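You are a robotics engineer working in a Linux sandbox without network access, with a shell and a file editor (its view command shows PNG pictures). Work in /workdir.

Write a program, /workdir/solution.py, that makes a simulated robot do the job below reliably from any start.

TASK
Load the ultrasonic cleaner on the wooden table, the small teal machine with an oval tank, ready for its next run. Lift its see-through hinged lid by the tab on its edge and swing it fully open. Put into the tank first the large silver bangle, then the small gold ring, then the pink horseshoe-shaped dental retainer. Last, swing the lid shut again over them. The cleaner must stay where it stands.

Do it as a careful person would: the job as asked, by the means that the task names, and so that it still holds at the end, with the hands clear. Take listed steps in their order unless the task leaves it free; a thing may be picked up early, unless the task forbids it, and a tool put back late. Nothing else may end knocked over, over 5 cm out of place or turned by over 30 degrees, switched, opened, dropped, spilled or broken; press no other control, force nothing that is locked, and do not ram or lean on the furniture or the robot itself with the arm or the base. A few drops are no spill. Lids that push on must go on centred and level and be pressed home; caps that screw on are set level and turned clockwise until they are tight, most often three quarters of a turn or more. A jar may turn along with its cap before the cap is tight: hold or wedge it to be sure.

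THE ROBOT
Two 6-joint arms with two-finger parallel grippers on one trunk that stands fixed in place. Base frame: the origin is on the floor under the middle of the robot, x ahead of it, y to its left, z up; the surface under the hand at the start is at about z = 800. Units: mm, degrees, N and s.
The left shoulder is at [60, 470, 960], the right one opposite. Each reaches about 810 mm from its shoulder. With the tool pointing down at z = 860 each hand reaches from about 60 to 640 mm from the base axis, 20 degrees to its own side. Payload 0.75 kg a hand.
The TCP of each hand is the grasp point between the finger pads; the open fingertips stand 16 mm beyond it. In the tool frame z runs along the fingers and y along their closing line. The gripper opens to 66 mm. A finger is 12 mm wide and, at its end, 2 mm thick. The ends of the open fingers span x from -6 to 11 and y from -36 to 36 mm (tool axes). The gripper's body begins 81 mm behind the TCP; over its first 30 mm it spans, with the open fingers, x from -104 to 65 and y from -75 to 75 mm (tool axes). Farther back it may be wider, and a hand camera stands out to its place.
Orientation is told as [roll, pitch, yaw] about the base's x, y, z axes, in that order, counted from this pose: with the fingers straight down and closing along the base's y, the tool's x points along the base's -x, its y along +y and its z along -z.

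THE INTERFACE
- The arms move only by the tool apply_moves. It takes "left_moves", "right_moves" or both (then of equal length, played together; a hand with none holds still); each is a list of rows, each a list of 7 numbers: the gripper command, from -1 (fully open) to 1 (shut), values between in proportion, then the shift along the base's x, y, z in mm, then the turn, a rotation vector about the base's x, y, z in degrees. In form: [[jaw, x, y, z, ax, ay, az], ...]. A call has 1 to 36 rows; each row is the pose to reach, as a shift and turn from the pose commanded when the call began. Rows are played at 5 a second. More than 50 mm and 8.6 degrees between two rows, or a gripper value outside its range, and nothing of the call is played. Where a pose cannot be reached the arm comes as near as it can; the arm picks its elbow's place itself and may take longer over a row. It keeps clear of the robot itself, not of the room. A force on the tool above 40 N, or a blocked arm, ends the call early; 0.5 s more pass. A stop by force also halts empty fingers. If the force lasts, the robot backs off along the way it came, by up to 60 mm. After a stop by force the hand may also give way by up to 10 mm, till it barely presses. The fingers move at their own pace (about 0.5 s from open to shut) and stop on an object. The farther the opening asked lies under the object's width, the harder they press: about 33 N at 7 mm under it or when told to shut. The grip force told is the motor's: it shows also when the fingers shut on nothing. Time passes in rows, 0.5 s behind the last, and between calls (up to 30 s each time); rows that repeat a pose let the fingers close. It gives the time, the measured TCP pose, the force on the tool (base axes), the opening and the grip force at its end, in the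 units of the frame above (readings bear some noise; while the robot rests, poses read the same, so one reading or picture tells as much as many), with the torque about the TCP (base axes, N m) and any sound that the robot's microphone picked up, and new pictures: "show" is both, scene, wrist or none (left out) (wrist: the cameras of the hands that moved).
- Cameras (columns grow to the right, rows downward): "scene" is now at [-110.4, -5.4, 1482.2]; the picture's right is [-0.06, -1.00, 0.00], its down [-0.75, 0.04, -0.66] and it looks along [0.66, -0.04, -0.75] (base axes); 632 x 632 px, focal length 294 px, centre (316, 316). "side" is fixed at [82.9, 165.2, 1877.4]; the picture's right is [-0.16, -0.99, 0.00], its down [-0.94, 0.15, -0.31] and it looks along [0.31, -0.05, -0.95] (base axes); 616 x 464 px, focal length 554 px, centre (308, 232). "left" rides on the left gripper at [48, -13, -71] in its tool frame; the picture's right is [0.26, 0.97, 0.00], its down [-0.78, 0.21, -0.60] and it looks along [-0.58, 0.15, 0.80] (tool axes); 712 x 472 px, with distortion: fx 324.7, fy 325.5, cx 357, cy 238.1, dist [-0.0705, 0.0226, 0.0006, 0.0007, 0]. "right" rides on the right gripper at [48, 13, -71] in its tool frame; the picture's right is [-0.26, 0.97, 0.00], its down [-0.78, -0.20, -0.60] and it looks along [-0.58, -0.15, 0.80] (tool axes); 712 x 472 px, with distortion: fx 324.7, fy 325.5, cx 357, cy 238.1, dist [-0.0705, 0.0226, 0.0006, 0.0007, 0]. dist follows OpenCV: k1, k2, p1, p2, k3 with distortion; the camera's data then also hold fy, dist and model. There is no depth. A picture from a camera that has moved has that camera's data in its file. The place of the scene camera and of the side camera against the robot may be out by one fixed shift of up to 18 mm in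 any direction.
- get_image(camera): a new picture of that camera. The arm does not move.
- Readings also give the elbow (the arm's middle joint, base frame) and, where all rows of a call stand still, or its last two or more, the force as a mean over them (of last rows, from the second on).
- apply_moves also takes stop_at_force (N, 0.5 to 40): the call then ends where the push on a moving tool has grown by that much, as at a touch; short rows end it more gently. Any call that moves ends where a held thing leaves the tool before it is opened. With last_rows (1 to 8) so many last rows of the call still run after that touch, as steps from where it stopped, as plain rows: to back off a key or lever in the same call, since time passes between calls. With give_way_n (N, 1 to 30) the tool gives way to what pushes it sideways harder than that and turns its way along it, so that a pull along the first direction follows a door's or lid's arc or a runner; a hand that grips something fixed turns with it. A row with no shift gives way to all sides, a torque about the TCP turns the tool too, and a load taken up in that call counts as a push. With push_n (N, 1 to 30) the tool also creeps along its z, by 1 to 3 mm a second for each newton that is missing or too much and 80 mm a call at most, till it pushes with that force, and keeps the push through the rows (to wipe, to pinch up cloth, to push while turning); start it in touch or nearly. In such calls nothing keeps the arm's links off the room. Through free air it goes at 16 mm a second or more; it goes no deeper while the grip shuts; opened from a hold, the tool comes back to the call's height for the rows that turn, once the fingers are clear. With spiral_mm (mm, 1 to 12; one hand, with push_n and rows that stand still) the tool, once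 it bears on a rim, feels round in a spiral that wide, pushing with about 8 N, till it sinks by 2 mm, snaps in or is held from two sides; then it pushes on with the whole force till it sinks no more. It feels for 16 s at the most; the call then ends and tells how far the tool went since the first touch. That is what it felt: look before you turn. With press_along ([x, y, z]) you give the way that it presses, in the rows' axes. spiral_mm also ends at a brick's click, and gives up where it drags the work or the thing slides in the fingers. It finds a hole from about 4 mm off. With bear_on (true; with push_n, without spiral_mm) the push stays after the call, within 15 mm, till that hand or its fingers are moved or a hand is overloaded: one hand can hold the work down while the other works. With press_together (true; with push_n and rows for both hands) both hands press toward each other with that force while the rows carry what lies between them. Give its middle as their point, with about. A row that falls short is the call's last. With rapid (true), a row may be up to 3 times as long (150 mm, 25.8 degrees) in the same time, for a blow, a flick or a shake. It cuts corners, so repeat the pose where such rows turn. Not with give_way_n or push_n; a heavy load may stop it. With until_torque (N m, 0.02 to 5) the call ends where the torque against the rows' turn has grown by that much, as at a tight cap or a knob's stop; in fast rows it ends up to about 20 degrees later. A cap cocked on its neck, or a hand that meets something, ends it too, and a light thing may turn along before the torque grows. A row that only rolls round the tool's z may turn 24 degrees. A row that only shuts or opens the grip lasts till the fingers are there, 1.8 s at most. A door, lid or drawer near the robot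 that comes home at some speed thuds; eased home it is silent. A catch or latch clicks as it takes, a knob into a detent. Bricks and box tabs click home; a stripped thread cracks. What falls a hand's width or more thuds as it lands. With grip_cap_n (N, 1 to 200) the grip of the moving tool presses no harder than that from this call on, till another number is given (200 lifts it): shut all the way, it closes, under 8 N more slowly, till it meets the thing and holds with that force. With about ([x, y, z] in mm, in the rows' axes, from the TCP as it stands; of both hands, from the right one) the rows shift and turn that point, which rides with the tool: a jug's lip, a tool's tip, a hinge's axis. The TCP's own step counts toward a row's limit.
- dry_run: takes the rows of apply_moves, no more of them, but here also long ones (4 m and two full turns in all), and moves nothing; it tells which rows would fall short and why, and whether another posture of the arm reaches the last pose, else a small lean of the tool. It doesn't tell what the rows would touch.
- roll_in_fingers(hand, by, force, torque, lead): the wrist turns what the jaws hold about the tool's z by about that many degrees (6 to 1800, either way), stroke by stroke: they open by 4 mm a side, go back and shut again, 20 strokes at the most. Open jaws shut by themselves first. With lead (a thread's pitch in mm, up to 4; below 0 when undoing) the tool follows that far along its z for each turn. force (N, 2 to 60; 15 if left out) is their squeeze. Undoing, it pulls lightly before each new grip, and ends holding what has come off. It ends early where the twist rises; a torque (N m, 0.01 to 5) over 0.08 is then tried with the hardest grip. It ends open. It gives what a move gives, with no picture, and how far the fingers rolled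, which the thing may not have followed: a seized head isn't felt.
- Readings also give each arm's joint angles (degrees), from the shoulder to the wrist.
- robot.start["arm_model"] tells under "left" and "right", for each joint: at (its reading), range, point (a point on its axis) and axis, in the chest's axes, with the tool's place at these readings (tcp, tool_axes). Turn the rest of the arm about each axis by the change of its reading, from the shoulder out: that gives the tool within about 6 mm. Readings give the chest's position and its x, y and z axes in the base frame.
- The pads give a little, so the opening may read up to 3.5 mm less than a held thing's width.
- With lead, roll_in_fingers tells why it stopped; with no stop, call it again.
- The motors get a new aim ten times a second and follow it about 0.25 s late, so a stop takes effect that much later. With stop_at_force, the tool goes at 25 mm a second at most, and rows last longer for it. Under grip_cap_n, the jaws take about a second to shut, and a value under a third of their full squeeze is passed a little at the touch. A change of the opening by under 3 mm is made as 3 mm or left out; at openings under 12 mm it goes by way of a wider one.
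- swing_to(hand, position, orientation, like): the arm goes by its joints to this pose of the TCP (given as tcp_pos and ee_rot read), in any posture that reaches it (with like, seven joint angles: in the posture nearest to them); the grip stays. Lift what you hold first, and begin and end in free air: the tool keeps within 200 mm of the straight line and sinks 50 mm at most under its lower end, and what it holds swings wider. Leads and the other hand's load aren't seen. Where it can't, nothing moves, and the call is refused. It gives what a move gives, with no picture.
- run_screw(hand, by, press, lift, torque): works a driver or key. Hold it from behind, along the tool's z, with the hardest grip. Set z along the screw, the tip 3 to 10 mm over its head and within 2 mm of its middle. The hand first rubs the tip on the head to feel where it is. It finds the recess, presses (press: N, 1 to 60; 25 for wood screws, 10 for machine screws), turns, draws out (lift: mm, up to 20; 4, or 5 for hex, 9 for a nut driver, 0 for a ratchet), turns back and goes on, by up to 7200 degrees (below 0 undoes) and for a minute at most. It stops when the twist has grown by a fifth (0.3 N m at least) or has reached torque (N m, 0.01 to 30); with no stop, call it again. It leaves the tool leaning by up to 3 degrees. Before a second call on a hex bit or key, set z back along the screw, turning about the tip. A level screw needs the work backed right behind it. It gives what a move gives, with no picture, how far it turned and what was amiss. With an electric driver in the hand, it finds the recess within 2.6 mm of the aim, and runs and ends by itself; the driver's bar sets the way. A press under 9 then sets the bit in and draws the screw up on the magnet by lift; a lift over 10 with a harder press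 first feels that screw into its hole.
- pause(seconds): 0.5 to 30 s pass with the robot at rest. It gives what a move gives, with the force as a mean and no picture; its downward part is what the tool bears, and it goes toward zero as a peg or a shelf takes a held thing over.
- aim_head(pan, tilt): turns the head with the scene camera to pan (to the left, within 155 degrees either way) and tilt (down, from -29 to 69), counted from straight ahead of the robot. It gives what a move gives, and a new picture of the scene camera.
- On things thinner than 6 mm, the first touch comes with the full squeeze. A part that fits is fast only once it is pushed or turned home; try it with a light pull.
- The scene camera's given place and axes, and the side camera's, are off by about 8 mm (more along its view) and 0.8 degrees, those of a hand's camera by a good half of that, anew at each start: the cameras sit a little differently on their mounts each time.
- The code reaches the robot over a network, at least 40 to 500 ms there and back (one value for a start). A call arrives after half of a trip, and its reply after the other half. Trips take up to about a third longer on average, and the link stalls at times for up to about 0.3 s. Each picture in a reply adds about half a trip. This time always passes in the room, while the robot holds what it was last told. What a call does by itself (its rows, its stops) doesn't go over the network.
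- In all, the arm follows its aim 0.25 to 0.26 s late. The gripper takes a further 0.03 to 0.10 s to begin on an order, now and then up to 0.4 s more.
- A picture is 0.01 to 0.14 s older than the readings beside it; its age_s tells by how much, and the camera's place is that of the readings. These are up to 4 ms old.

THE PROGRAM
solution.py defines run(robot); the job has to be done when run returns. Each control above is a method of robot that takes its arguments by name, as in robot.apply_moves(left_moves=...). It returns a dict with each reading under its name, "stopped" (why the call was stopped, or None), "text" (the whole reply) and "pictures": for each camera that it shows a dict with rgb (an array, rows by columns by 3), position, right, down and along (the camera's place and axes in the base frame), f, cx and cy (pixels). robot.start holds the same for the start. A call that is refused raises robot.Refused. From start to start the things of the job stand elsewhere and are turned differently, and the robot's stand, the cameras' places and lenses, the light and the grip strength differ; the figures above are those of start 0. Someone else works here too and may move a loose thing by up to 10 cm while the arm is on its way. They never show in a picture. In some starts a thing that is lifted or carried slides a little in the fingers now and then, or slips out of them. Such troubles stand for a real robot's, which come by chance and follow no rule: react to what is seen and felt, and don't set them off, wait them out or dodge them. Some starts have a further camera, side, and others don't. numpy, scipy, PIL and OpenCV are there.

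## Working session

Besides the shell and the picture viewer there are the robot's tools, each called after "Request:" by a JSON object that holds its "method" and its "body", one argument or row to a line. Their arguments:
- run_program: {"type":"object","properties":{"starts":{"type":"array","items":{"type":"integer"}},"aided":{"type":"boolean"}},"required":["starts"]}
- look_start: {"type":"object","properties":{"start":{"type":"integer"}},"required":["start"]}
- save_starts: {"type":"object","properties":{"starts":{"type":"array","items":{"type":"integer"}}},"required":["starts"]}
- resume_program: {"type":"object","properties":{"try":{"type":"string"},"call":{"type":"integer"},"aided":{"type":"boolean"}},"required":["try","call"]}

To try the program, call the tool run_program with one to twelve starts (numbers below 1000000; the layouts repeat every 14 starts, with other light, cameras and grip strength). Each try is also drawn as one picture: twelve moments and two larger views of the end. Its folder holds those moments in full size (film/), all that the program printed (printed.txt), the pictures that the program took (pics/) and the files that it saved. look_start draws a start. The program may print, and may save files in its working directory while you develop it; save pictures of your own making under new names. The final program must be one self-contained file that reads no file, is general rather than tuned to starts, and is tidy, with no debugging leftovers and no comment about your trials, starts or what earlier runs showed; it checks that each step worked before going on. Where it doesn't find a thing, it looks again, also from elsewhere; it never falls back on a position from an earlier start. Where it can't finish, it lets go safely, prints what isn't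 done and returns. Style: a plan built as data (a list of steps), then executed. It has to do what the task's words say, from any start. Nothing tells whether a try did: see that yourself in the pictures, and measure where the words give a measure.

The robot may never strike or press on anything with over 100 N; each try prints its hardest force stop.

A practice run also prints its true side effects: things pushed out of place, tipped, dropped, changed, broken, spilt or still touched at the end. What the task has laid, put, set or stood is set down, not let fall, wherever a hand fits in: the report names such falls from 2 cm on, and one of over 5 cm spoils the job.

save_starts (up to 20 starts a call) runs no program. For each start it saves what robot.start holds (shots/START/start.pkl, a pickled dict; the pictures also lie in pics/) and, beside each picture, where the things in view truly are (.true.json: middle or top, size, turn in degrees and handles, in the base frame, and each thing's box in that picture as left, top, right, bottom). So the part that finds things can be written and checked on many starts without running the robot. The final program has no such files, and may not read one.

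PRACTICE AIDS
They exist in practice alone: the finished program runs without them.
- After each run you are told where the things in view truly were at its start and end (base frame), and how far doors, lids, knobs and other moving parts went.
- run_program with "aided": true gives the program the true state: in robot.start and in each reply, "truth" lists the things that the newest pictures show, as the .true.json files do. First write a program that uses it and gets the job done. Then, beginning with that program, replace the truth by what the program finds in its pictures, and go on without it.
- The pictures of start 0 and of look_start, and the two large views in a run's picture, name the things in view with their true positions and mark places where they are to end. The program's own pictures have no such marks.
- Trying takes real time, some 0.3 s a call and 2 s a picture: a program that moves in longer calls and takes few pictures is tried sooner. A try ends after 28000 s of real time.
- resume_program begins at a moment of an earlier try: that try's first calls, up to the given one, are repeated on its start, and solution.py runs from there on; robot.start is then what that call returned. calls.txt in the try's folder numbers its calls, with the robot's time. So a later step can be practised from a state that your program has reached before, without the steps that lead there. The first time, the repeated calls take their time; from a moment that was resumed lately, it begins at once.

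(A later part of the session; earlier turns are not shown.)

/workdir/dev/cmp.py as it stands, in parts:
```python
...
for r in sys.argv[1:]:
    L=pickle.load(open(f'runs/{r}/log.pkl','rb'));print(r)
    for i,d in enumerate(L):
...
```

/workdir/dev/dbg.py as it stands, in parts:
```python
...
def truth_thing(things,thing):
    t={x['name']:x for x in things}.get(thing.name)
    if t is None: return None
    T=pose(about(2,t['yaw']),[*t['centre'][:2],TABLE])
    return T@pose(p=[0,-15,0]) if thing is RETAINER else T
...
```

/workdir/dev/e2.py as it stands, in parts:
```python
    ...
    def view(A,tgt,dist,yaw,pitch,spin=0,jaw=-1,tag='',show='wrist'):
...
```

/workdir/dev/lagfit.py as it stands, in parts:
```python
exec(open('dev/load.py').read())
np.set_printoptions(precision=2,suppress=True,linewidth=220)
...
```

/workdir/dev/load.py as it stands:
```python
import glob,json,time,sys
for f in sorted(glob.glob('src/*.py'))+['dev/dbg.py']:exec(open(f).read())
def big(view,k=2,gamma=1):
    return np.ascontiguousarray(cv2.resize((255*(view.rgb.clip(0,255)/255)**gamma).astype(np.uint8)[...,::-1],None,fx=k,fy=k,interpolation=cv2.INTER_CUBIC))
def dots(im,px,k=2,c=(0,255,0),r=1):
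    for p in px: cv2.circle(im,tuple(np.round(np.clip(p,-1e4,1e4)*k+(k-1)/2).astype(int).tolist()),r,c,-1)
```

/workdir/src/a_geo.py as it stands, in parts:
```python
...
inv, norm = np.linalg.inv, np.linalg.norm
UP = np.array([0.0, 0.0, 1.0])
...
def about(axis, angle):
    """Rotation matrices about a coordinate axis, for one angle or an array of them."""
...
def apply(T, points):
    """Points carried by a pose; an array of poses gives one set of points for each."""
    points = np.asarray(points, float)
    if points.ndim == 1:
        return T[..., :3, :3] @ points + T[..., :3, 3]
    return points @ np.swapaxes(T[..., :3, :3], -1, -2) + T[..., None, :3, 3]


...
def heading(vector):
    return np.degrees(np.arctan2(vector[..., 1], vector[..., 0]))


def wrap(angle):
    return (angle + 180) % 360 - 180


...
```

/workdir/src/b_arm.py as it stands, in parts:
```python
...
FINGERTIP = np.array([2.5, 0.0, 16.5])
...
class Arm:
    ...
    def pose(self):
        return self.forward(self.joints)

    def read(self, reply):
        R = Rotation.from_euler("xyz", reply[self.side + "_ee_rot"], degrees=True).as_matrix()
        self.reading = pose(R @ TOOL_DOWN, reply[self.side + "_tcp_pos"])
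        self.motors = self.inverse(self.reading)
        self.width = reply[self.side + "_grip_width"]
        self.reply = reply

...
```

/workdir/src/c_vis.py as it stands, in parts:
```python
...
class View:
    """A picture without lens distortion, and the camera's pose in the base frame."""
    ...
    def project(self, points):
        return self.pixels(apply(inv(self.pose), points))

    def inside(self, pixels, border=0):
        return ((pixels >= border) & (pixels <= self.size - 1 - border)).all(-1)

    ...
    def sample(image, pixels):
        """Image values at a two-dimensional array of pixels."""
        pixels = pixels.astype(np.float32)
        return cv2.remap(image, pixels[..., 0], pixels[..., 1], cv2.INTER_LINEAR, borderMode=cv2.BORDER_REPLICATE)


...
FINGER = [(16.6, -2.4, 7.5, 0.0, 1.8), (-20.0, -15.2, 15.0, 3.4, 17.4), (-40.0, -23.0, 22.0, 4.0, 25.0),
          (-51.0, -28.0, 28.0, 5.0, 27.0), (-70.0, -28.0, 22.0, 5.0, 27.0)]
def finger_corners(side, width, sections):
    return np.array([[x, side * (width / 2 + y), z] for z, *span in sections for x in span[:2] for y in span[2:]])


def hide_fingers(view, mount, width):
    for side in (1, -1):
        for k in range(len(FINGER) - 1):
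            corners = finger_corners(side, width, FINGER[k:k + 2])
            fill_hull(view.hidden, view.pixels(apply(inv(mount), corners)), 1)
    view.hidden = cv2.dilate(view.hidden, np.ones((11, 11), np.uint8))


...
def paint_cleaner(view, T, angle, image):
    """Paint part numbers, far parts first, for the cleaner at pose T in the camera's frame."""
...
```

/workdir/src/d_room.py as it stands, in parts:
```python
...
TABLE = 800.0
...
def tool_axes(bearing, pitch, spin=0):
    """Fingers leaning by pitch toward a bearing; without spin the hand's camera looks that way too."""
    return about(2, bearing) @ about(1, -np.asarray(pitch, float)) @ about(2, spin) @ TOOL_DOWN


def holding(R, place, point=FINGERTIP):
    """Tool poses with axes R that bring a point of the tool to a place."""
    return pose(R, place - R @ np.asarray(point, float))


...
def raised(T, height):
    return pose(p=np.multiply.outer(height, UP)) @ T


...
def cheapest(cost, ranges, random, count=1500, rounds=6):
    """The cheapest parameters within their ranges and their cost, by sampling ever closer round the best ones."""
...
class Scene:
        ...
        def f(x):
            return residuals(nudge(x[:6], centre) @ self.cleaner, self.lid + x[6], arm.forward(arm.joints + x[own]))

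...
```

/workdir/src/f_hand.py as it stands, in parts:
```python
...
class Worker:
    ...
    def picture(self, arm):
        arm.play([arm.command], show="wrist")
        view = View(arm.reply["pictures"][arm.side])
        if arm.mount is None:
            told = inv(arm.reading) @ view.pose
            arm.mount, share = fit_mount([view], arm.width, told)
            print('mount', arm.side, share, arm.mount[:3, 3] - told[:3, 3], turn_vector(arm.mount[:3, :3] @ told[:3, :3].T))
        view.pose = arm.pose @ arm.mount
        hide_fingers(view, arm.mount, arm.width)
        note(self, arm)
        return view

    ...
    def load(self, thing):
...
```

Request:
{"method": "run_program", "body": {
  "starts": [6,1],
  "aided": true
}}

```text
start 6: the program ran to its end; ended at 675 s after 504 calls; force stops 0; side effects: none; picture: runs/012_start6/film.png
truly, at the start (base frame, mm): ultrasonic cleaner lid middle [496.0, 64.0, 915.0], turned to -0.0 degrees (shut 0.0, open 100.0); silver bangle middle [531.0, -194.0, 803.0], turned -53.0 degrees; ultrasonic cleaner middle [497.0, 51.0, 856.0], turned -1.0 degrees; gold ring middle [442.0, -73.0, 802.0], turned -171.0 degrees; dental retainer middle [573.0, 205.0, 805.0], turned -53.0 degrees; ultrasonic start button middle [540.0, -15.0, 861.0], slid to -0.0 (shut 0.0, open 4.0); ultrasonic cleaner cord middle [565.0, 90.0, 809.0]
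truly, at the end (base frame, mm): ultrasonic cleaner lid middle [496.0, 64.0, 915.0], turned to -0.0 degrees (shut 0.0, open 100.0); silver bangle middle [531.0, -194.0, 803.0], turned -53.0 degrees; ultrasonic cleaner middle [497.0, 51.0, 856.0], turned -1.0 degrees; gold ring middle [442.0, -73.0, 802.0], turned -171.0 degrees; dental retainer middle [573.0, 205.0, 805.0], turned -53.0 degrees; ultrasonic start button middle [540.0, -15.0, 861.0], slid to -0.0 (shut 0.0, open 4.0); ultrasonic cleaner cord middle [565.0, 90.0, 809.0]; ultrasonic cleaner plug middle [614.0, 150.0, 821.0], turned -4.0 degrees
truly, parts that move: ultrasonic cleaner lid turns from 0 (shut) to 100 (open) degrees: -0 at the start, -0 to -0 on the way, -0 at the end; ultrasonic start button slides from 0 (shut) to 4 (open) mm: -0 at the start, -0 to -0 on the way, -0 at the end
A mean [1.8 1.6 1.9 1.6] max [3.6 2.8 3.6 3.4] best so far [1.8 1.3 1.1 1. ] [3.6 2.7 1.6 1.6]
B mean [1.8 1.3 1.6 1.6] max [3.5 3.1 3.7 4. ] best so far [1.8 1.2 1.1 0.9] [3.5 3.1 3.1 2.4]
C mean [1.7 1.6 1.4 1.6] max [3.7 4.7 2.7 3.6] best so far [1.7 1.1 1.  0.8] [3.7 2.9 1.9 1.9]
D mean [1.7 1.4 1.6 1.6] max [4.2 2.7 2.9 4. ] best so far [1.7 1.2 1.1 1. ] [4.2 2.7 2.7 2.7]
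E mean [1.4 1.6 1.4 1.5] max [2.9 3.4 3.4 3.4] best so far [1.4 1.3 1.1 0.9] [2.9 2.9 2.1 1.5]

start 1: the program ran to its end; ended at 708 s after 504 calls; force stops 0; side effects: none; picture: runs/012_start1/film.png
truly, at the start (base frame, mm): ultrasonic cleaner lid middle [511.0, -34.0, 914.0], turned to -0.0 degrees (shut 0.0, open 100.0); silver bangle middle [311.0, -177.0, 803.0], turned 178.0 degrees; ultrasonic cleaner middle [498.0, -34.0, 855.0], turned -90.0 degrees; gold ring middle [373.0, -177.0, 802.0], turned 90.0 degrees; dental retainer middle [347.0, 196.0, 805.0], turned -60.0 degrees; ultrasonic start button middle [433.0, -79.0, 859.0], slid to -0.0 (shut 0.0, open 4.0)
truly, at the end (base frame, mm): ultrasonic cleaner lid middle [511.0, -34.0, 914.0], turned to -0.0 degrees (shut 0.0, open 100.0); silver bangle middle [311.0, -177.0, 803.0], turned 178.0 degrees; ultrasonic cleaner middle [498.0, -34.0, 855.0], turned -90.0 degrees; gold ring middle [373.0, -177.0, 802.0], turned 90.0 degrees; dental retainer middle [347.0, 196.0, 805.0], turned -60.0 degrees; ultrasonic start button middle [433.0, -79.0, 859.0], slid to -0.0 (shut 0.0, open 4.0); ultrasonic cleaner plug middle [660.0, -20.0, 821.0], turned 0.0 degrees; ultrasonic cleaner cord middle [642.0, -111.0, 813.0]
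truly, parts that move: ultrasonic cleaner lid turns from 0 (shut) to 100 (open) degrees: -0 at the start, -0 to -0 on the way, -0 at the end; ultrasonic start button slides from 0 (shut) to 4 (open) mm: -0 at the start, -0 to -0 on the way, -0 at the end
A mean [1.3 1.3 1.2 1.3] max [2.7 3.  2.2 2.7] best so far [1.3 0.9 0.9 0.7] [2.7 1.8 1.8 1.5]
B mean [1.3 1.1 0.9 1. ] max [3.5 3.2 1.8 2.7] best so far [1.3 0.9 0.7 0.6] [3.5 1.6 1.2 1.1]
C mean [1.7 1.3 1.5 1.3] max [3.2 3.5 4.2 4.1] best so far [1.7 1.  0.8 0.7] [3.2 1.8 1.5 1.5]
D mean [1.3 1.4 1.9 1.5] max [2.4 2.9 5.6 3. ] best so far [1.3 1.1 1.  0.9] [2.4 2.2 2.2 1.7]
E mean [1.4 1.4 1.2 1.5] max [3.3 3.6 2.2 2.3] best so far [1.4 1.2 0.9 0.9] [3.3 3.  1.8 1.5]
```

```bash
cd /workdir && cat > dev/showlog.py <<'E'
exec(open('dev/load.py').read())
# showlog out.png run:idx ...
ims=[]
for a in sys.argv[2:]:
    r,i=a.split(':');d=pickle.load(open(f'runs/{r}/log.pkl','rb'))[int(i)]
    v=View(d['pictures'][d['hand']]);im=big(v,1);cv2.putText(im,a+' '+d['tag'],(5,18),0,.6,(0,0,255),2);ims.append(im)
while len(ims)%2: ims.append(0*ims[0])
cv2.imwrite(sys.argv[1],np.vstack([np.hstack(ims[k:k+2]) for k in range(0,len(ims),2)]))
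E
python3 - <<'E'
import pickle
for r in ['009_start0','010_start2','010_start3','010_start6','009_start12']:
    L=pickle.load(open(f'/workdir/runs/{r}/log.pkl','rb'))
    print(r,[(i,d['tag'][:12]) for i,d in enumerate(L) if d['tag']])
E
```

```text
009_start0 [(2, 'survey'), (3, 'survey'), (6, 'survey'), (7, 'survey'), (17, 'hover silver'), (18, 'hover silver'), (24, 'hover gold r'), (25, 'hover gold r'), (31, 'hover dental'), (32, 'hover dental')]
010_start2 [(2, 'survey'), (3, 'survey'), (6, 'survey'), (7, 'survey'), (25, 'hover silver'), (26, 'hover silver'), (32, 'hover gold r'), (33, 'hover gold r'), (39, 'hover dental'), (40, 'hover dental')]
010_start3 [(2, 'survey'), (3, 'survey'), (6, 'survey'), (7, 'survey'), (24, 'hover silver'), (25, 'hover silver'), (31, 'hover gold r'), (32, 'hover gold r')]
010_start6 [(2, 'survey'), (3, 'survey'), (6, 'survey'), (7, 'survey'), (14, 'hover silver'), (15, 'hover silver'), (21, 'hover gold r'), (22, 'hover gold r'), (28, 'hover dental'), (29, 'hover dental')]
009_start12 [(2, 'survey'), (3, 'survey'), (6, 'survey'), (7, 'survey'), (17, 'hover silver'), (18, 'hover silver'), (24, 'hover gold r'), (25, 'hover gold r'), (31, 'hover dental'), (32, 'hover dental')]
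```

```bash
cd /workdir && OMP_NUM_THREADS=1 python3 dev/showlog.py v/a.png 009_start0:24 009_start0:25 010_start2:32 010_start2:33 010_start3:32 010_start3:33; OMP_NUM_THREADS=1 python3 dev/showlog.py v/b.png 009_start0:17 009_start0:18 010_start2:39 010_start2:40 010_start3:6 010_start3:7
```

```text
(no output)
```

View /workdir/v/a.png

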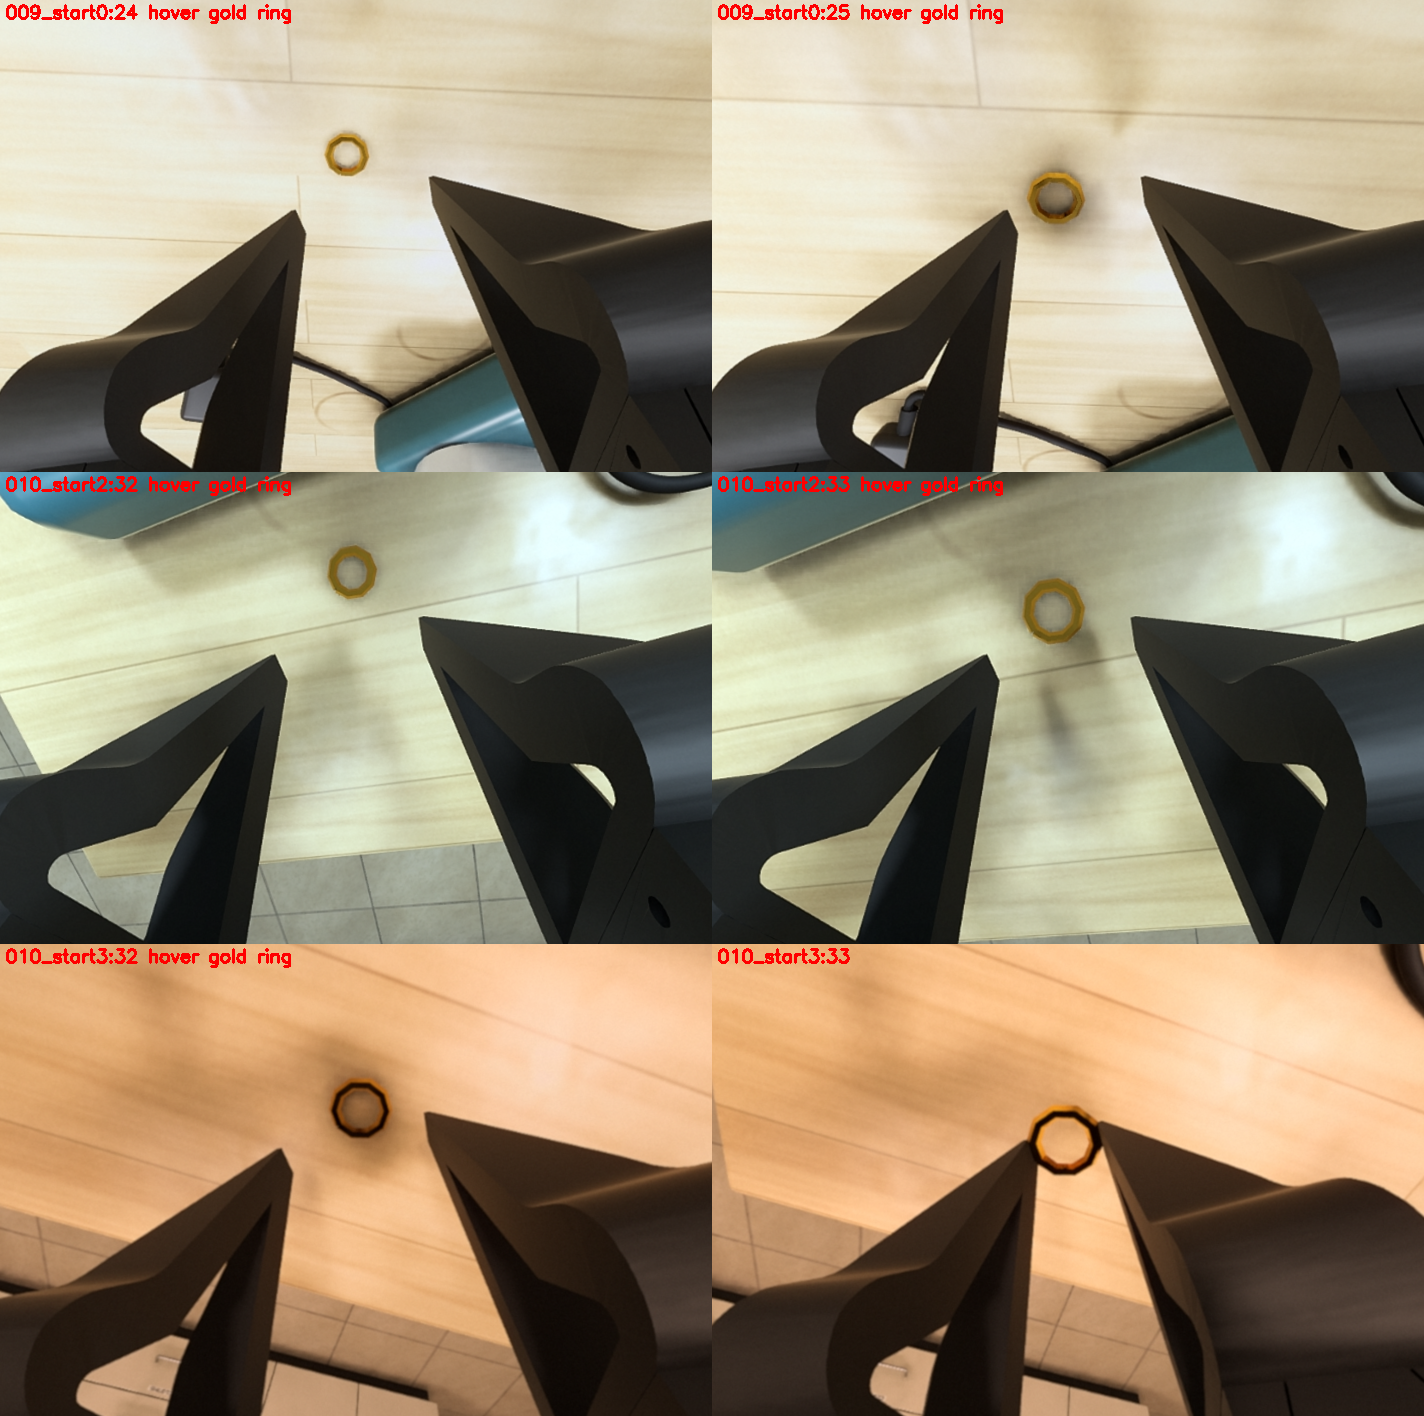

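View /workdir/v/b.png

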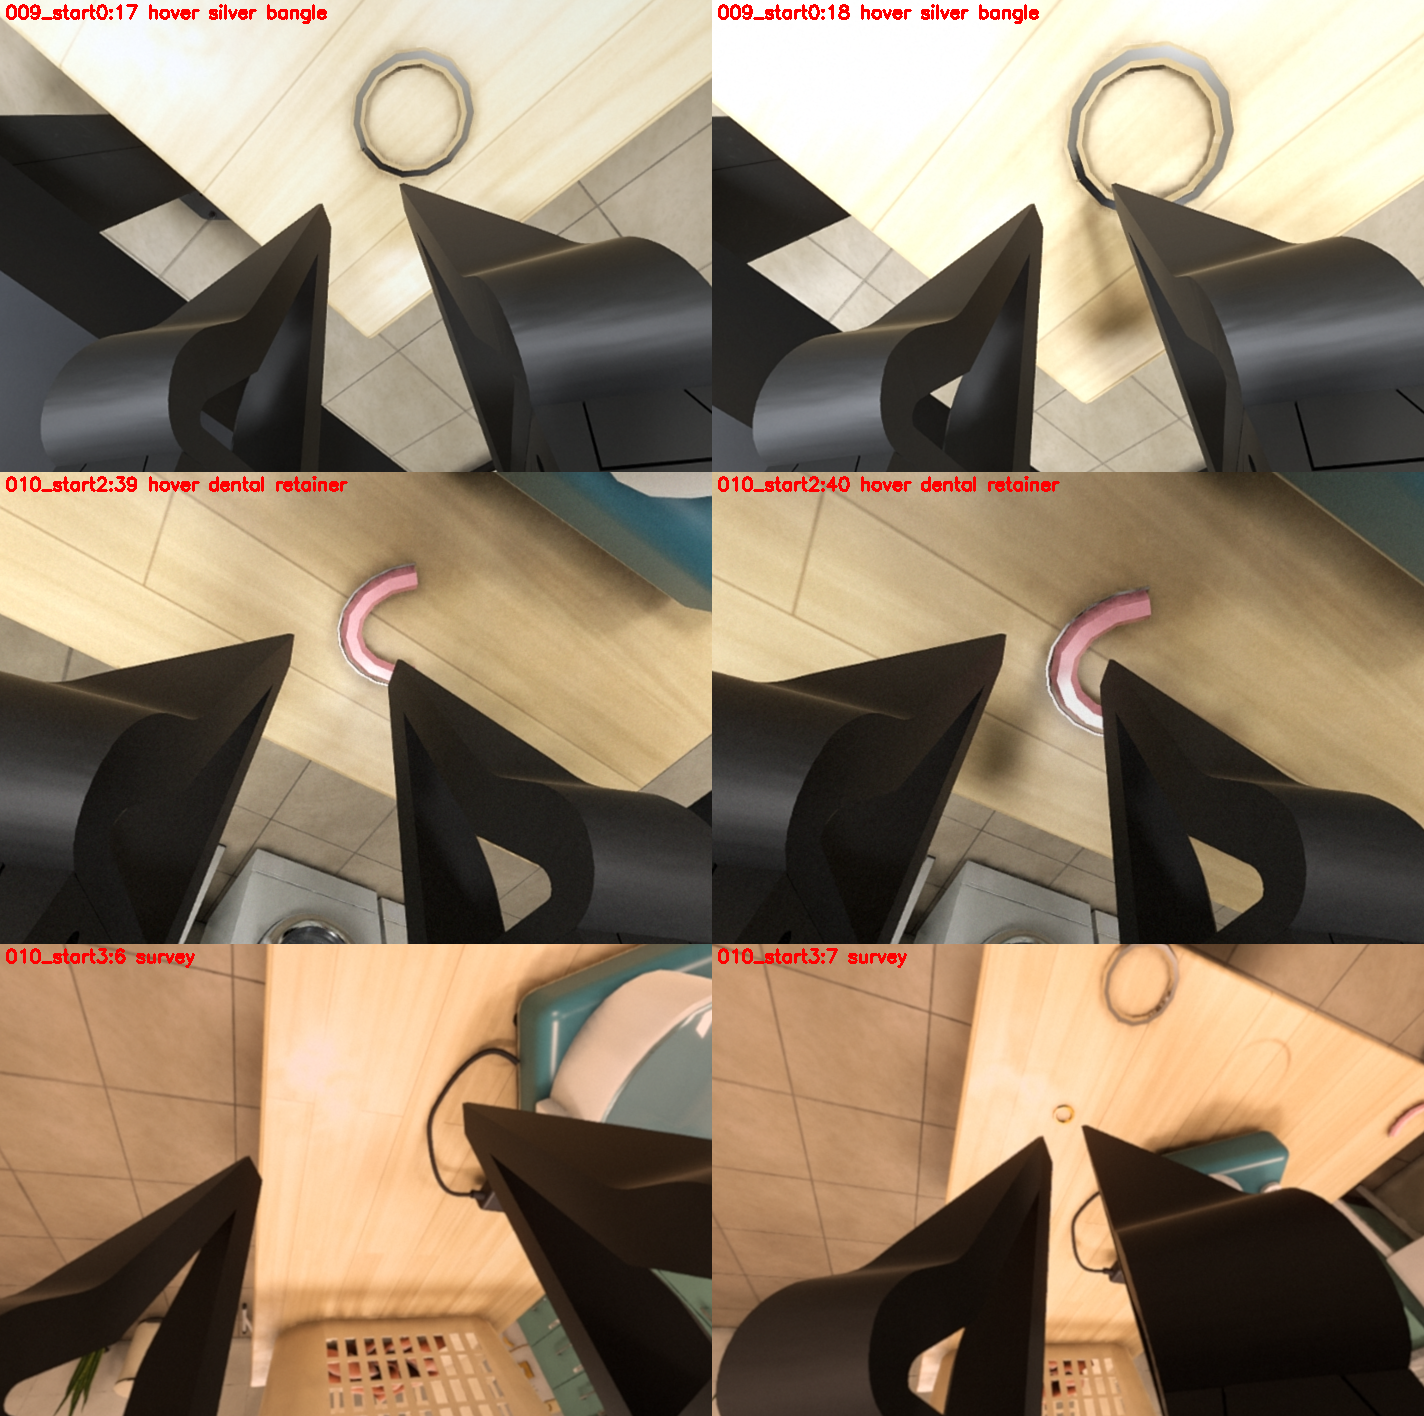

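```bash
cd /workdir && cat > src/d_things.py <<'E'


# ---------------------------------------------------------------- the things to load

class Thing:
    """A flat ring or arc. Its frame lies under the arc's centre; an open arc bulges toward y."""

    def __init__(self, name, radii, span, wall, height, by_wall, cue):
        """cue: how much a spot looks like the thing, given how much lighter, bluer and greener it is than around."""
        self.name, self.radii, self.span, self.cue = name, np.array(radii), span, cue
        self.wall, self.height, self.by_wall = wall, height, by_wall
        self.grip_width = wall if by_wall else 2 * radii[0] + wall
        self.grip_range = (0, 360) if span == 360 else (40, span - 40)
        self.wire, self.outward = self.arc(np.linspace(0, span, 24 if by_wall else 12, endpoint=span < 360))
        self.underside = self.wire * [1, 1, 0]

    def arc(self, angle):
        """Points along the middle of the wall, and the outward directions there."""
        unit = np.stack([np.cos(np.radians(angle)), np.sin(np.radians(angle)), 0 * angle], -1)
        outward = unit / np.r_[self.radii, 1]
        return unit * np.r_[self.radii, 0] + self.height / 2 * UP, outward / norm(outward, axis=-1, keepdims=True)

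    def grasp(self, angle, flip, pitch):
        """Tool poses in the thing's frame that close across the wall, the fingertips on the table."""
        place, outward = self.arc(angle)
        R = tool_axes(heading(outward) + np.where(flip > 0, 90, -90), pitch)
        T = holding(R, place * [self.by_wall, self.by_wall, 1], FINGERTIP - self.height / 2 * UP)
        return raised(T, -apply(T, finger_corners(1, 0, FINGER[:1]))[..., 2].min(-1))


def more(value):
    return np.maximum(value, 0)


BANGLE = Thing("silver bangle", (29.0, 29.0), 360, 7.0, 7.0, True,
               lambda light, blue, green: more(blue) + 0.5 * np.abs(light))
RING = Thing("gold ring", (9.2, 9.2), 360, 4.0, 4.0, False,
             lambda light, blue, green: more(0.6 * more(-light) - blue))
RETAINER = Thing("dental retainer", (24.5, 28.0), 180, 10.0, 10.0, True,
                 lambda light, blue, green: 1.5 * more(-green))
THINGS = (BANGLE, RING, RETAINER)
PICK_PLAY, RELEASE_PLAY = 22.0, 11.0


class TopView:
    """A picture laid flat, at 1 mm a pixel, on the xy plane of a frame, with its colours against their surroundings."""

    def __init__(self, view, frame, reach, allowed=None):
        self.frame, self.reach = frame, reach
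        steps = np.arange(-reach, reach + 1.0)
        self.points = apply(frame, np.stack([*np.meshgrid(steps, steps), np.zeros((len(steps),) * 2)], -1))
        seen = apply(inv(view.pose), self.points)
        pixels = view.pixels(seen)
        self.valid = view.inside(pixels, 3) & (seen[..., 2] > 30) & (view.sample(view.hidden, pixels) == 0)
        if allowed is not None:
            self.valid &= allowed(self.points)
        r, g, b = np.moveaxis(np.log(view.sample(view.rgb, pixels).clip(0) + 25), -1, 0)
        self.colours = np.stack([(r + g + b) / 3 - 4.5, b - r, g - (r + b) / 2], -1)
        weight = self.valid[..., None] + np.float32(1e-6)
        mean = cv2.blur(self.colours * weight, (41, 41)) / cv2.blur(weight, (41, 41))[..., None]
        filled = np.where(self.valid[..., None], self.colours, mean)
        around = cv2.medianBlur((128.5 + 100 * filled).clip(0, 255).astype(np.uint8), 41)
        self.contrast = (self.colours - (around - 128.0) / 100) * self.valid[..., None]

    def match(self, thing, cue, x, y, yaw):
        """For each placing of a thing, how well its wall stands out from both sides, and the share in sight."""
        T = pose(about(2, yaw), np.stack([x, y, 0 * x], -1) + self.reach)
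        across = np.array([-0.5, -0.3, 0, 0.3, 0.5]) * thing.wall + [-2.5, 0, 0, 0, 2.5]
        pixels = apply(T, (thing.wire[:, None] + across[:, None] * thing.outward[:, None]).reshape(-1, 3))[..., :2]
        value, valid = [View.sample(image.astype(np.float32), pixels).reshape(len(x), -1, 5) for image in (cue, self.valid)]
        ridge = value[..., 1:4].mean(-1) - value[..., [0, 4]].max(-1)
        valid = valid[..., 1:4].min(-1)
        return (ridge / (np.abs(ridge) + 0.06) * valid).sum(1) / (0.7 * valid.sum(1) + 0.3 * valid.shape[1]), valid.mean(1)

    def find(self, thing, random, tries=6):
        """The most likely pose of a thing whose wall's middle lies in this plane, and its score from 0 to 1."""
        cue = cv2.GaussianBlur(thing.cue(*np.moveaxis(self.contrast, -1, 0)).astype(np.float32), (0, 0), 0.7)
        size = int(thing.radii.max() + thing.wall + 4)
        off = np.abs(np.hypot(*np.mgrid[-size:size + 1, -size:size + 1]) - thing.radii.mean()) - thing.wall / 2
        kernel = (off < 0) / (off < 0).sum() - ((off > 1) & (off < 5)) / ((off > 1) & (off < 5)).sum()
        rough = cv2.filter2D(cue / (cue + 0.15), -1, kernel, borderType=cv2.BORDER_CONSTANT)
        found = []
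        for _ in range(tries):
            peak = cv2.minMaxLoc(rough)[3]
            cv2.circle(rough, peak, 10, -1, -1)
            play = (3, 0) if thing.span == 360 else (7, 180)
            ranges = [(p - self.reach - play[0], p - self.reach + play[0]) for p in peak] + [(-play[1], play[1])]
            found.append(cheapest(lambda x: -self.match(thing, cue, *x)[0], ranges, random, 100 + 3 * play[1], 4))
        (x, y, yaw), cost = min(found, key=lambda f: f[1])
        return self.frame @ pose(about(2, yaw), [x, y, -thing.height / 2]), -cost
E
cat > dev/t_det.py <<'E'
exec(open('dev/load.py').read())
rng=np.random.default_rng(0)
def mkview(d):
    v=View(d['pictures'][d['hand']]);v.pose=d['tool']@d['mount'];hide_fingers(v,d['mount'],d['width'])
    lab=np.zeros(v.light.shape,np.uint8);paint_cleaner(v,inv(v.pose)@d['C'],d['lid'],lab)
    v.hidden=np.maximum(v.hidden,cv2.dilate((lab>0).astype(np.float32),np.ones((5,5),np.uint8)))
    return v
if __name__=='__main__':
  for r in sys.argv[1:]:
    L=pickle.load(open(f'runs/{r}/log.pkl','rb'))
    for i,d in enumerate(L):
        if not d['tag']: continue
        v=mkview(d);out=''
        for g in THINGS:
            if g.name not in d['lying']: continue
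            if d['tag']=='survey': f=pose(p=[500,0,TABLE+g.height/2]);reach=340
            else: f=pose(p=[*d['tool'][:2,3],TABLE+g.height/2]);reach=130
            t0=time.time();tv=TopView(v,f,reach);T,s=tv.find(g,rng)
            Tt=truth_thing(d['truth'] or [],g)
            if Tt is None: Tt=d['lying'][g.name]
            p=np.round(apply(inv(f)@Tt,g.wire)[:,:2]+reach).astype(int).clip(0,2*reach);vis=tv.valid[p[:,1],p[:,0]].mean()
            e=(T-Tt)[:2,3];ok=norm(e)<25
            out+=' | %s vis %.1f %s %.2f %s'%(g.name[-6:],vis,'HIT' if ok else '---',s,(str(e)+(' %.0f'%wrap(heading(T[:3,0])-heading(Tt[:3,0])) if g is RETAINER else '')) if ok else T[:2,3].round())
        print(r,i,d['tag'][:10],out,'%.2fs'%(time.time()-t0))
E
OMP_NUM_THREADS=1 python3 dev/t_det.py 009_start0 009_start12 010_start1 010_start2 010_start3 010_start6
```

```text
009_start0 2 survey  | bangle vis 0.0 --- 0.22 [528. -82.] | d ring vis 0.0 --- 0.46 [564. -83.] | tainer vis 1.0 HIT 0.59 [-15.4   9.8] -2 0.15s
009_start0 3 survey  | bangle vis 1.0 --- 0.26 [302. -54.] | d ring vis 0.0 --- 0.28 [462. 183.] | tainer vis 0.2 HIT 0.38 [-20.3   1.9] 14 0.16s
009_start0 6 survey  | bangle vis 0.0 --- 0.39 [565. -26.] | d ring vis 1.0 HIT 0.74 [4.7 7.1] | tainer vis 0.0 --- 0.35 [649. -93.] 0.16s
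009_start0 7 survey  | bangle vis 1.0 --- 0.25 [252. 149.] | d ring vis 1.0 HIT 0.89 [ 8.1 -0.8] | tainer vis 0.0 --- 0.23 [597. -61.] 0.17s
009_start0 17 hover silv  | bangle vis 0.9 HIT 0.50 [3.5 4.7] | d ring vis 0.0 --- 0.21 [ 267. -184.] | tainer vis 0.0 --- 0.17 [ 390. -254.] 0.08s
009_start0 18 hover silv  | bangle vis 0.8 HIT 0.41 [2.9 4.6] | d ring vis 0.0 --- 0.29 [ 269. -143.] | tainer vis 0.0 --- 0.22 [ 387. -255.] 0.08s
009_start0 24 hover gold  | d ring vis 1.0 HIT 0.95 [ 8.1 10.7] | tainer vis 0.8 --- 0.11 [ 527. -212.] 0.08s
009_start0 25 hover gold  | d ring vis 1.0 HIT 0.94 [ 8.2 10.9] | tainer vis 0.7 --- 0.08 [ 532. -252.] 0.09s
009_start0 31 hover dent  | tainer vis 0.8 HIT 0.76 [1.6 9.8] 8 0.08s
009_start0 32 hover dent  | tainer vis 0.8 HIT 0.78 [ 2.5 10.4] 6 0.08s
009_start12 2 survey  | bangle vis 0.0 --- 0.32 [489. -60.] | d ring vis 0.0 --- 0.29 [510. -29.] | tainer vis 0.0 --- 0.33 [487. -56.] 0.16s
009_start12 3 survey  | bangle vis 0.5 HIT 0.59 [ 7.2 -7.4] | d ring vis 0.0 --- 0.27 [ 388. -257.] | tainer vis 0.5 HIT 0.53 [ 0.4 -4.4] 5 0.16s
009_start12 6 survey  | bangle vis 0.0 --- 0.53 [637. -52.] | d ring vis 1.0 HIT 0.93 [-2.9 -2. ] | tainer vis 0.0 --- 0.32 [636. -53.] 0.16s
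009_start12 7 survey  | bangle vis 1.0 HIT 0.42 [-2.7 -2.5] | d ring vis 0.6 HIT 0.75 [-4.1 -1.4] | tainer vis 0.0 --- 0.25 [646. -50.] 0.15s
009_start12 17 hover silv  | bangle vis 0.9 HIT 0.56 [-2.  -0.8] | d ring vis 0.0 --- 0.25 [ 277. -160.] | tainer vis 0.0 --- 0.28 [ 377. -222.] 0.09s
009_start12 18 hover silv  | bangle vis 0.8 HIT 0.52 [-1.7 -0.4] | d ring vis 0.0 --- 0.22 [ 347. -215.] | tainer vis 0.0 --- 0.26 [ 378. -220.] 0.09s
009_start12 24 hover gold  | d ring vis 1.0 HIT 0.94 [-5.   1.4] | tainer vis 0.0 --- 0.06 [ 459. -211.] 0.08s
009_start12 25 hover gold  | d ring vis 1.0 HIT 0.94 [-4.5  1.9] | tainer vis 0.0 --- 0.08 [ 559. -185.] 0.08s
009_start12 31 hover dent  | tainer vis 0.7 HIT 0.64 [-6.6 -2.2] 5 0.07s
009_start12 32 hover dent  | tainer vis 0.8 HIT 0.70 [-5.8 -1.5] 8 0.08s
010_start1 2 survey  | bangle vis 0.0 --- 0.28 [693. -58.] | d ring vis 0.0 --- 0.52 [708. -47.] | tainer vis 0.0 --- 0.06 [777. 292.] 0.17s
010_start1 3 survey  | bangle vis 0.0 --- 0.31 [295. -99.] | d ring vis 0.0 --- 0.32 [319. 204.] | tainer vis 1.0 HIT 0.80 [-6.3 -7.3] 1 0.15s
010_start1 6 survey  | bangle vis 0.0 --- 0.32 [669.   7.] | d ring vis 0.0 --- 0.27 [697. -20.] | tainer vis 0.0 --- 0.29 [ 647. -133.] 0.14s
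010_start1 7 survey  | bangle vis 0.9 HIT 0.45 [-3.9 -5.7] | d ring vis 1.0 HIT 0.92 [-2.8 -4.7] | tainer vis 0.0 --- 0.38 [360. 145.] 0.16s
010_start2 2 survey  | bangle vis 0.0 --- 0.37 [682. -11.] | d ring vis 0.0 --- 0.23 [703. -24.] | tainer vis 1.0 HIT 0.72 [-5.1 -2.1] -4 0.17s
010_start2 3 survey  | bangle vis 0.0 --- 0.38 [384. 110.] | d ring vis 0.0 --- 0.53 [ 346. -126.] | tainer vis 0.4 HIT 0.49 [-7.  -1.6] 9 0.17s
010_start2 6 survey  | bangle vis 0.0 --- 0.39 [648. -34.] | d ring vis 1.0 HIT 0.93 [-3.6  2.9] | tainer vis 0.0 --- 0.28 [646. -41.] 0.18s
010_start2 7 survey  | bangle vis 1.0 HIT 0.44 [-4.8  0.4] | d ring vis 0.0 --- 0.46 [378. 308.] | tainer vis 0.0 --- 0.22 [ 327. -207.] 0.17s
010_start2 25 hover silv  | bangle vis 0.9 HIT 0.34 [-4.5  2.7] | d ring vis 0.0 --- 0.28 [ 328. -190.] | tainer vis 0.0 --- 0.25 [ 323. -210.] 0.09s
010_start2 26 hover silv  | bangle vis 0.8 HIT 0.28 [-5.2  4. ] | d ring vis 0.0 --- 0.35 [ 334. -191.] | tainer vis 0.0 --- 0.17 [ 324. -210.] 0.08s
010_start2 32 hover gold  | d ring vis 1.0 HIT 0.94 [-1.2  3.6] | tainer vis 0.0 --- 0.09 [594. -94.] 0.08s
010_start2 33 hover gold  | d ring vis 1.0 HIT 0.94 [-1.4  4.2] | tainer vis 0.0 --- 0.10 [ 510. -134.] 0.09s
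010_start2 39 hover dent  | tainer vis 0.9 HIT 0.74 [-5.6  6.5] -7 0.09s
010_start2 40 hover dent  | tainer vis 0.8 HIT 0.69 [-5.   7.3] -12 0.08s
010_start3 2 survey  | bangle vis 0.0 --- 0.23 [526. 103.] | d ring vis 0.0 --- 0.32 [431.  59.] | tainer vis 0.0 --- 0.10 [536. 263.] 0.17s
010_start3 3 survey  | bangle vis 0.5 HIT 0.47 [ 4.4 -6. ] | d ring vis 0.0 --- 0.26 [ 304. -165.] | tainer vis 1.0 HIT 0.65 [-2.9 -0.1] 3 0.22s
010_start3 6 survey  | bangle vis 0.0 --- 0.36 [539. -92.] | d ring vis 0.0 --- 0.37 [700.  -4.] | tainer vis 0.0 --- 0.32 [535. -94.] 0.18s
010_start3 7 survey  | bangle vis 0.8 HIT 0.34 [-3.  -1.1] | d ring vis 1.0 HIT 0.83 [-1.9 -0.7] | tainer vis 0.5 HIT 0.51 [-1.3 -2.5] 28 0.17s
010_start3 24 hover silv  | bangle vis 0.9 HIT 0.47 [-3.6  4.1] | d ring vis 0.0 --- 0.16 [ 262. -209.] | tainer vis 1.0 --- 0.26 [ 300. -181.] 0.09s
010_start3 25 hover silv  | bangle vis 0.8 HIT 0.60 [-2.8  5. ] | d ring vis 0.0 --- 0.35 [ 310. -160.] | tainer vis 0.4 --- 0.23 [ 303. -178.] 0.09s
010_start3 31 hover gold  | d ring vis 1.0 HIT 0.95 [2.3 3.4] | tainer vis 0.0 --- 0.35 [ 550. -100.] 0.08s
010_start3 32 hover gold  | d ring vis 1.0 HIT 0.92 [1.7 3.3] | tainer vis 0.0 --- 0.12 [ 436. -227.] 0.08s
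010_start6 2 survey  | bangle vis 0.0 --- 0.15 [554. 156.] | d ring vis 0.0 --- 0.29 [644. 118.] | tainer vis 1.0 HIT 0.56 [-5.4 -3.2] 1 0.16s
010_start6 3 survey  | bangle vis 0.0 --- 0.36 [431. 110.] | d ring vis 0.0 --- 0.41 [624. 128.] | tainer vis 0.0 --- 0.14 [657.  91.] 0.17s
010_start6 6 survey  | bangle vis 1.0 HIT 0.51 [-1.5  2.5] | d ring vis 0.6 HIT 0.77 [0. 6.] | tainer vis 0.0 --- 0.25 [ 530. -188.] 0.16s
010_start6 7 survey  | bangle vis 0.2 HIT 0.32 [-2.7  1. ] | d ring vis 0.0 --- 0.27 [313. 175.] | tainer vis 0.0 --- 0.21 [ 288. -237.] 0.15s
010_start6 14 hover silv  | bangle vis 0.9 HIT 0.28 [-0.4  0.7] | d ring vis 0.0 --- 0.32 [ 564. -193.] | tainer vis 1.0 --- 0.23 [ 533. -193.] 0.08s
010_start6 15 hover silv  | bangle vis 0.8 HIT 0.41 [-0.5 -0.8] | d ring vis 0.0 --- 0.20 [ 526. -207.] | tainer vis 1.0 --- 0.23 [ 535. -194.] 0.08s
010_start6 21 hover gold  | d ring vis 1.0 HIT 0.94 [6.8 1.9] | tainer vis 0.0 --- 0.08 [475. -83.] 0.08s
010_start6 22 hover gold  | d ring vis 1.0 HIT 0.94 [6.7 0.3] | tainer vis 0.0 --- 0.13 [354. -62.] 0.08s
010_start6 28 hover dent  | tainer vis 1.0 HIT 0.71 [-8.6  4.6] -3 0.08s
010_start6 29 hover dent  | tainer vis 0.7 HIT 0.69 [-3.8  4.2] 12 0.08s
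```

```bash
cd /workdir && cat > dev/t_crop.py <<'E'
__name__='x'
exec(open('dev/t_det.py').read())
g={'b':BANGLE,'r':RING,'t':RETAINER}[sys.argv[1]];ims=[]
for r in sys.argv[2:]:
    L=pickle.load(open(f'runs/{r}/log.pkl','rb'))
    for i,d in enumerate(L):
        if not d['tag'] or g.name not in d['lying']: continue
        v=mkview(d);Tt=d['lying'][g.name]
        f=pose(p=[*Tt[:2,3],TABLE+g.height/2]);tv=TopView(v,f,50)
        if tv.valid[20:80,20:80].mean()<.6: continue
        s=np.arange(-50,50,.5);P=apply(f,np.stack([*np.meshgrid(s,s),np.zeros((200,200))],-1))
        im=np.ascontiguousarray(v.sample(v.rgb,v.project(P)).clip(0,255).astype(np.uint8)[...,::-1])
        cv2.putText(im,f'{r[4:]}:{i}',(2,12),0,.4,(0,0,255),1)
        ims.append(im)
while len(ims)%7: ims.append(0*ims[0])
cv2.imwrite('v/a.png',np.vstack([np.hstack(ims[k:k+7]) for k in range(0,len(ims),7)]))
E
OMP_NUM_THREADS=1 python3 dev/t_crop.py b 008_start0 008_start6 008_start12 009_start0 009_start12 010_start1 010_start2 010_start3 010_start6
```

```text
(no output)
```

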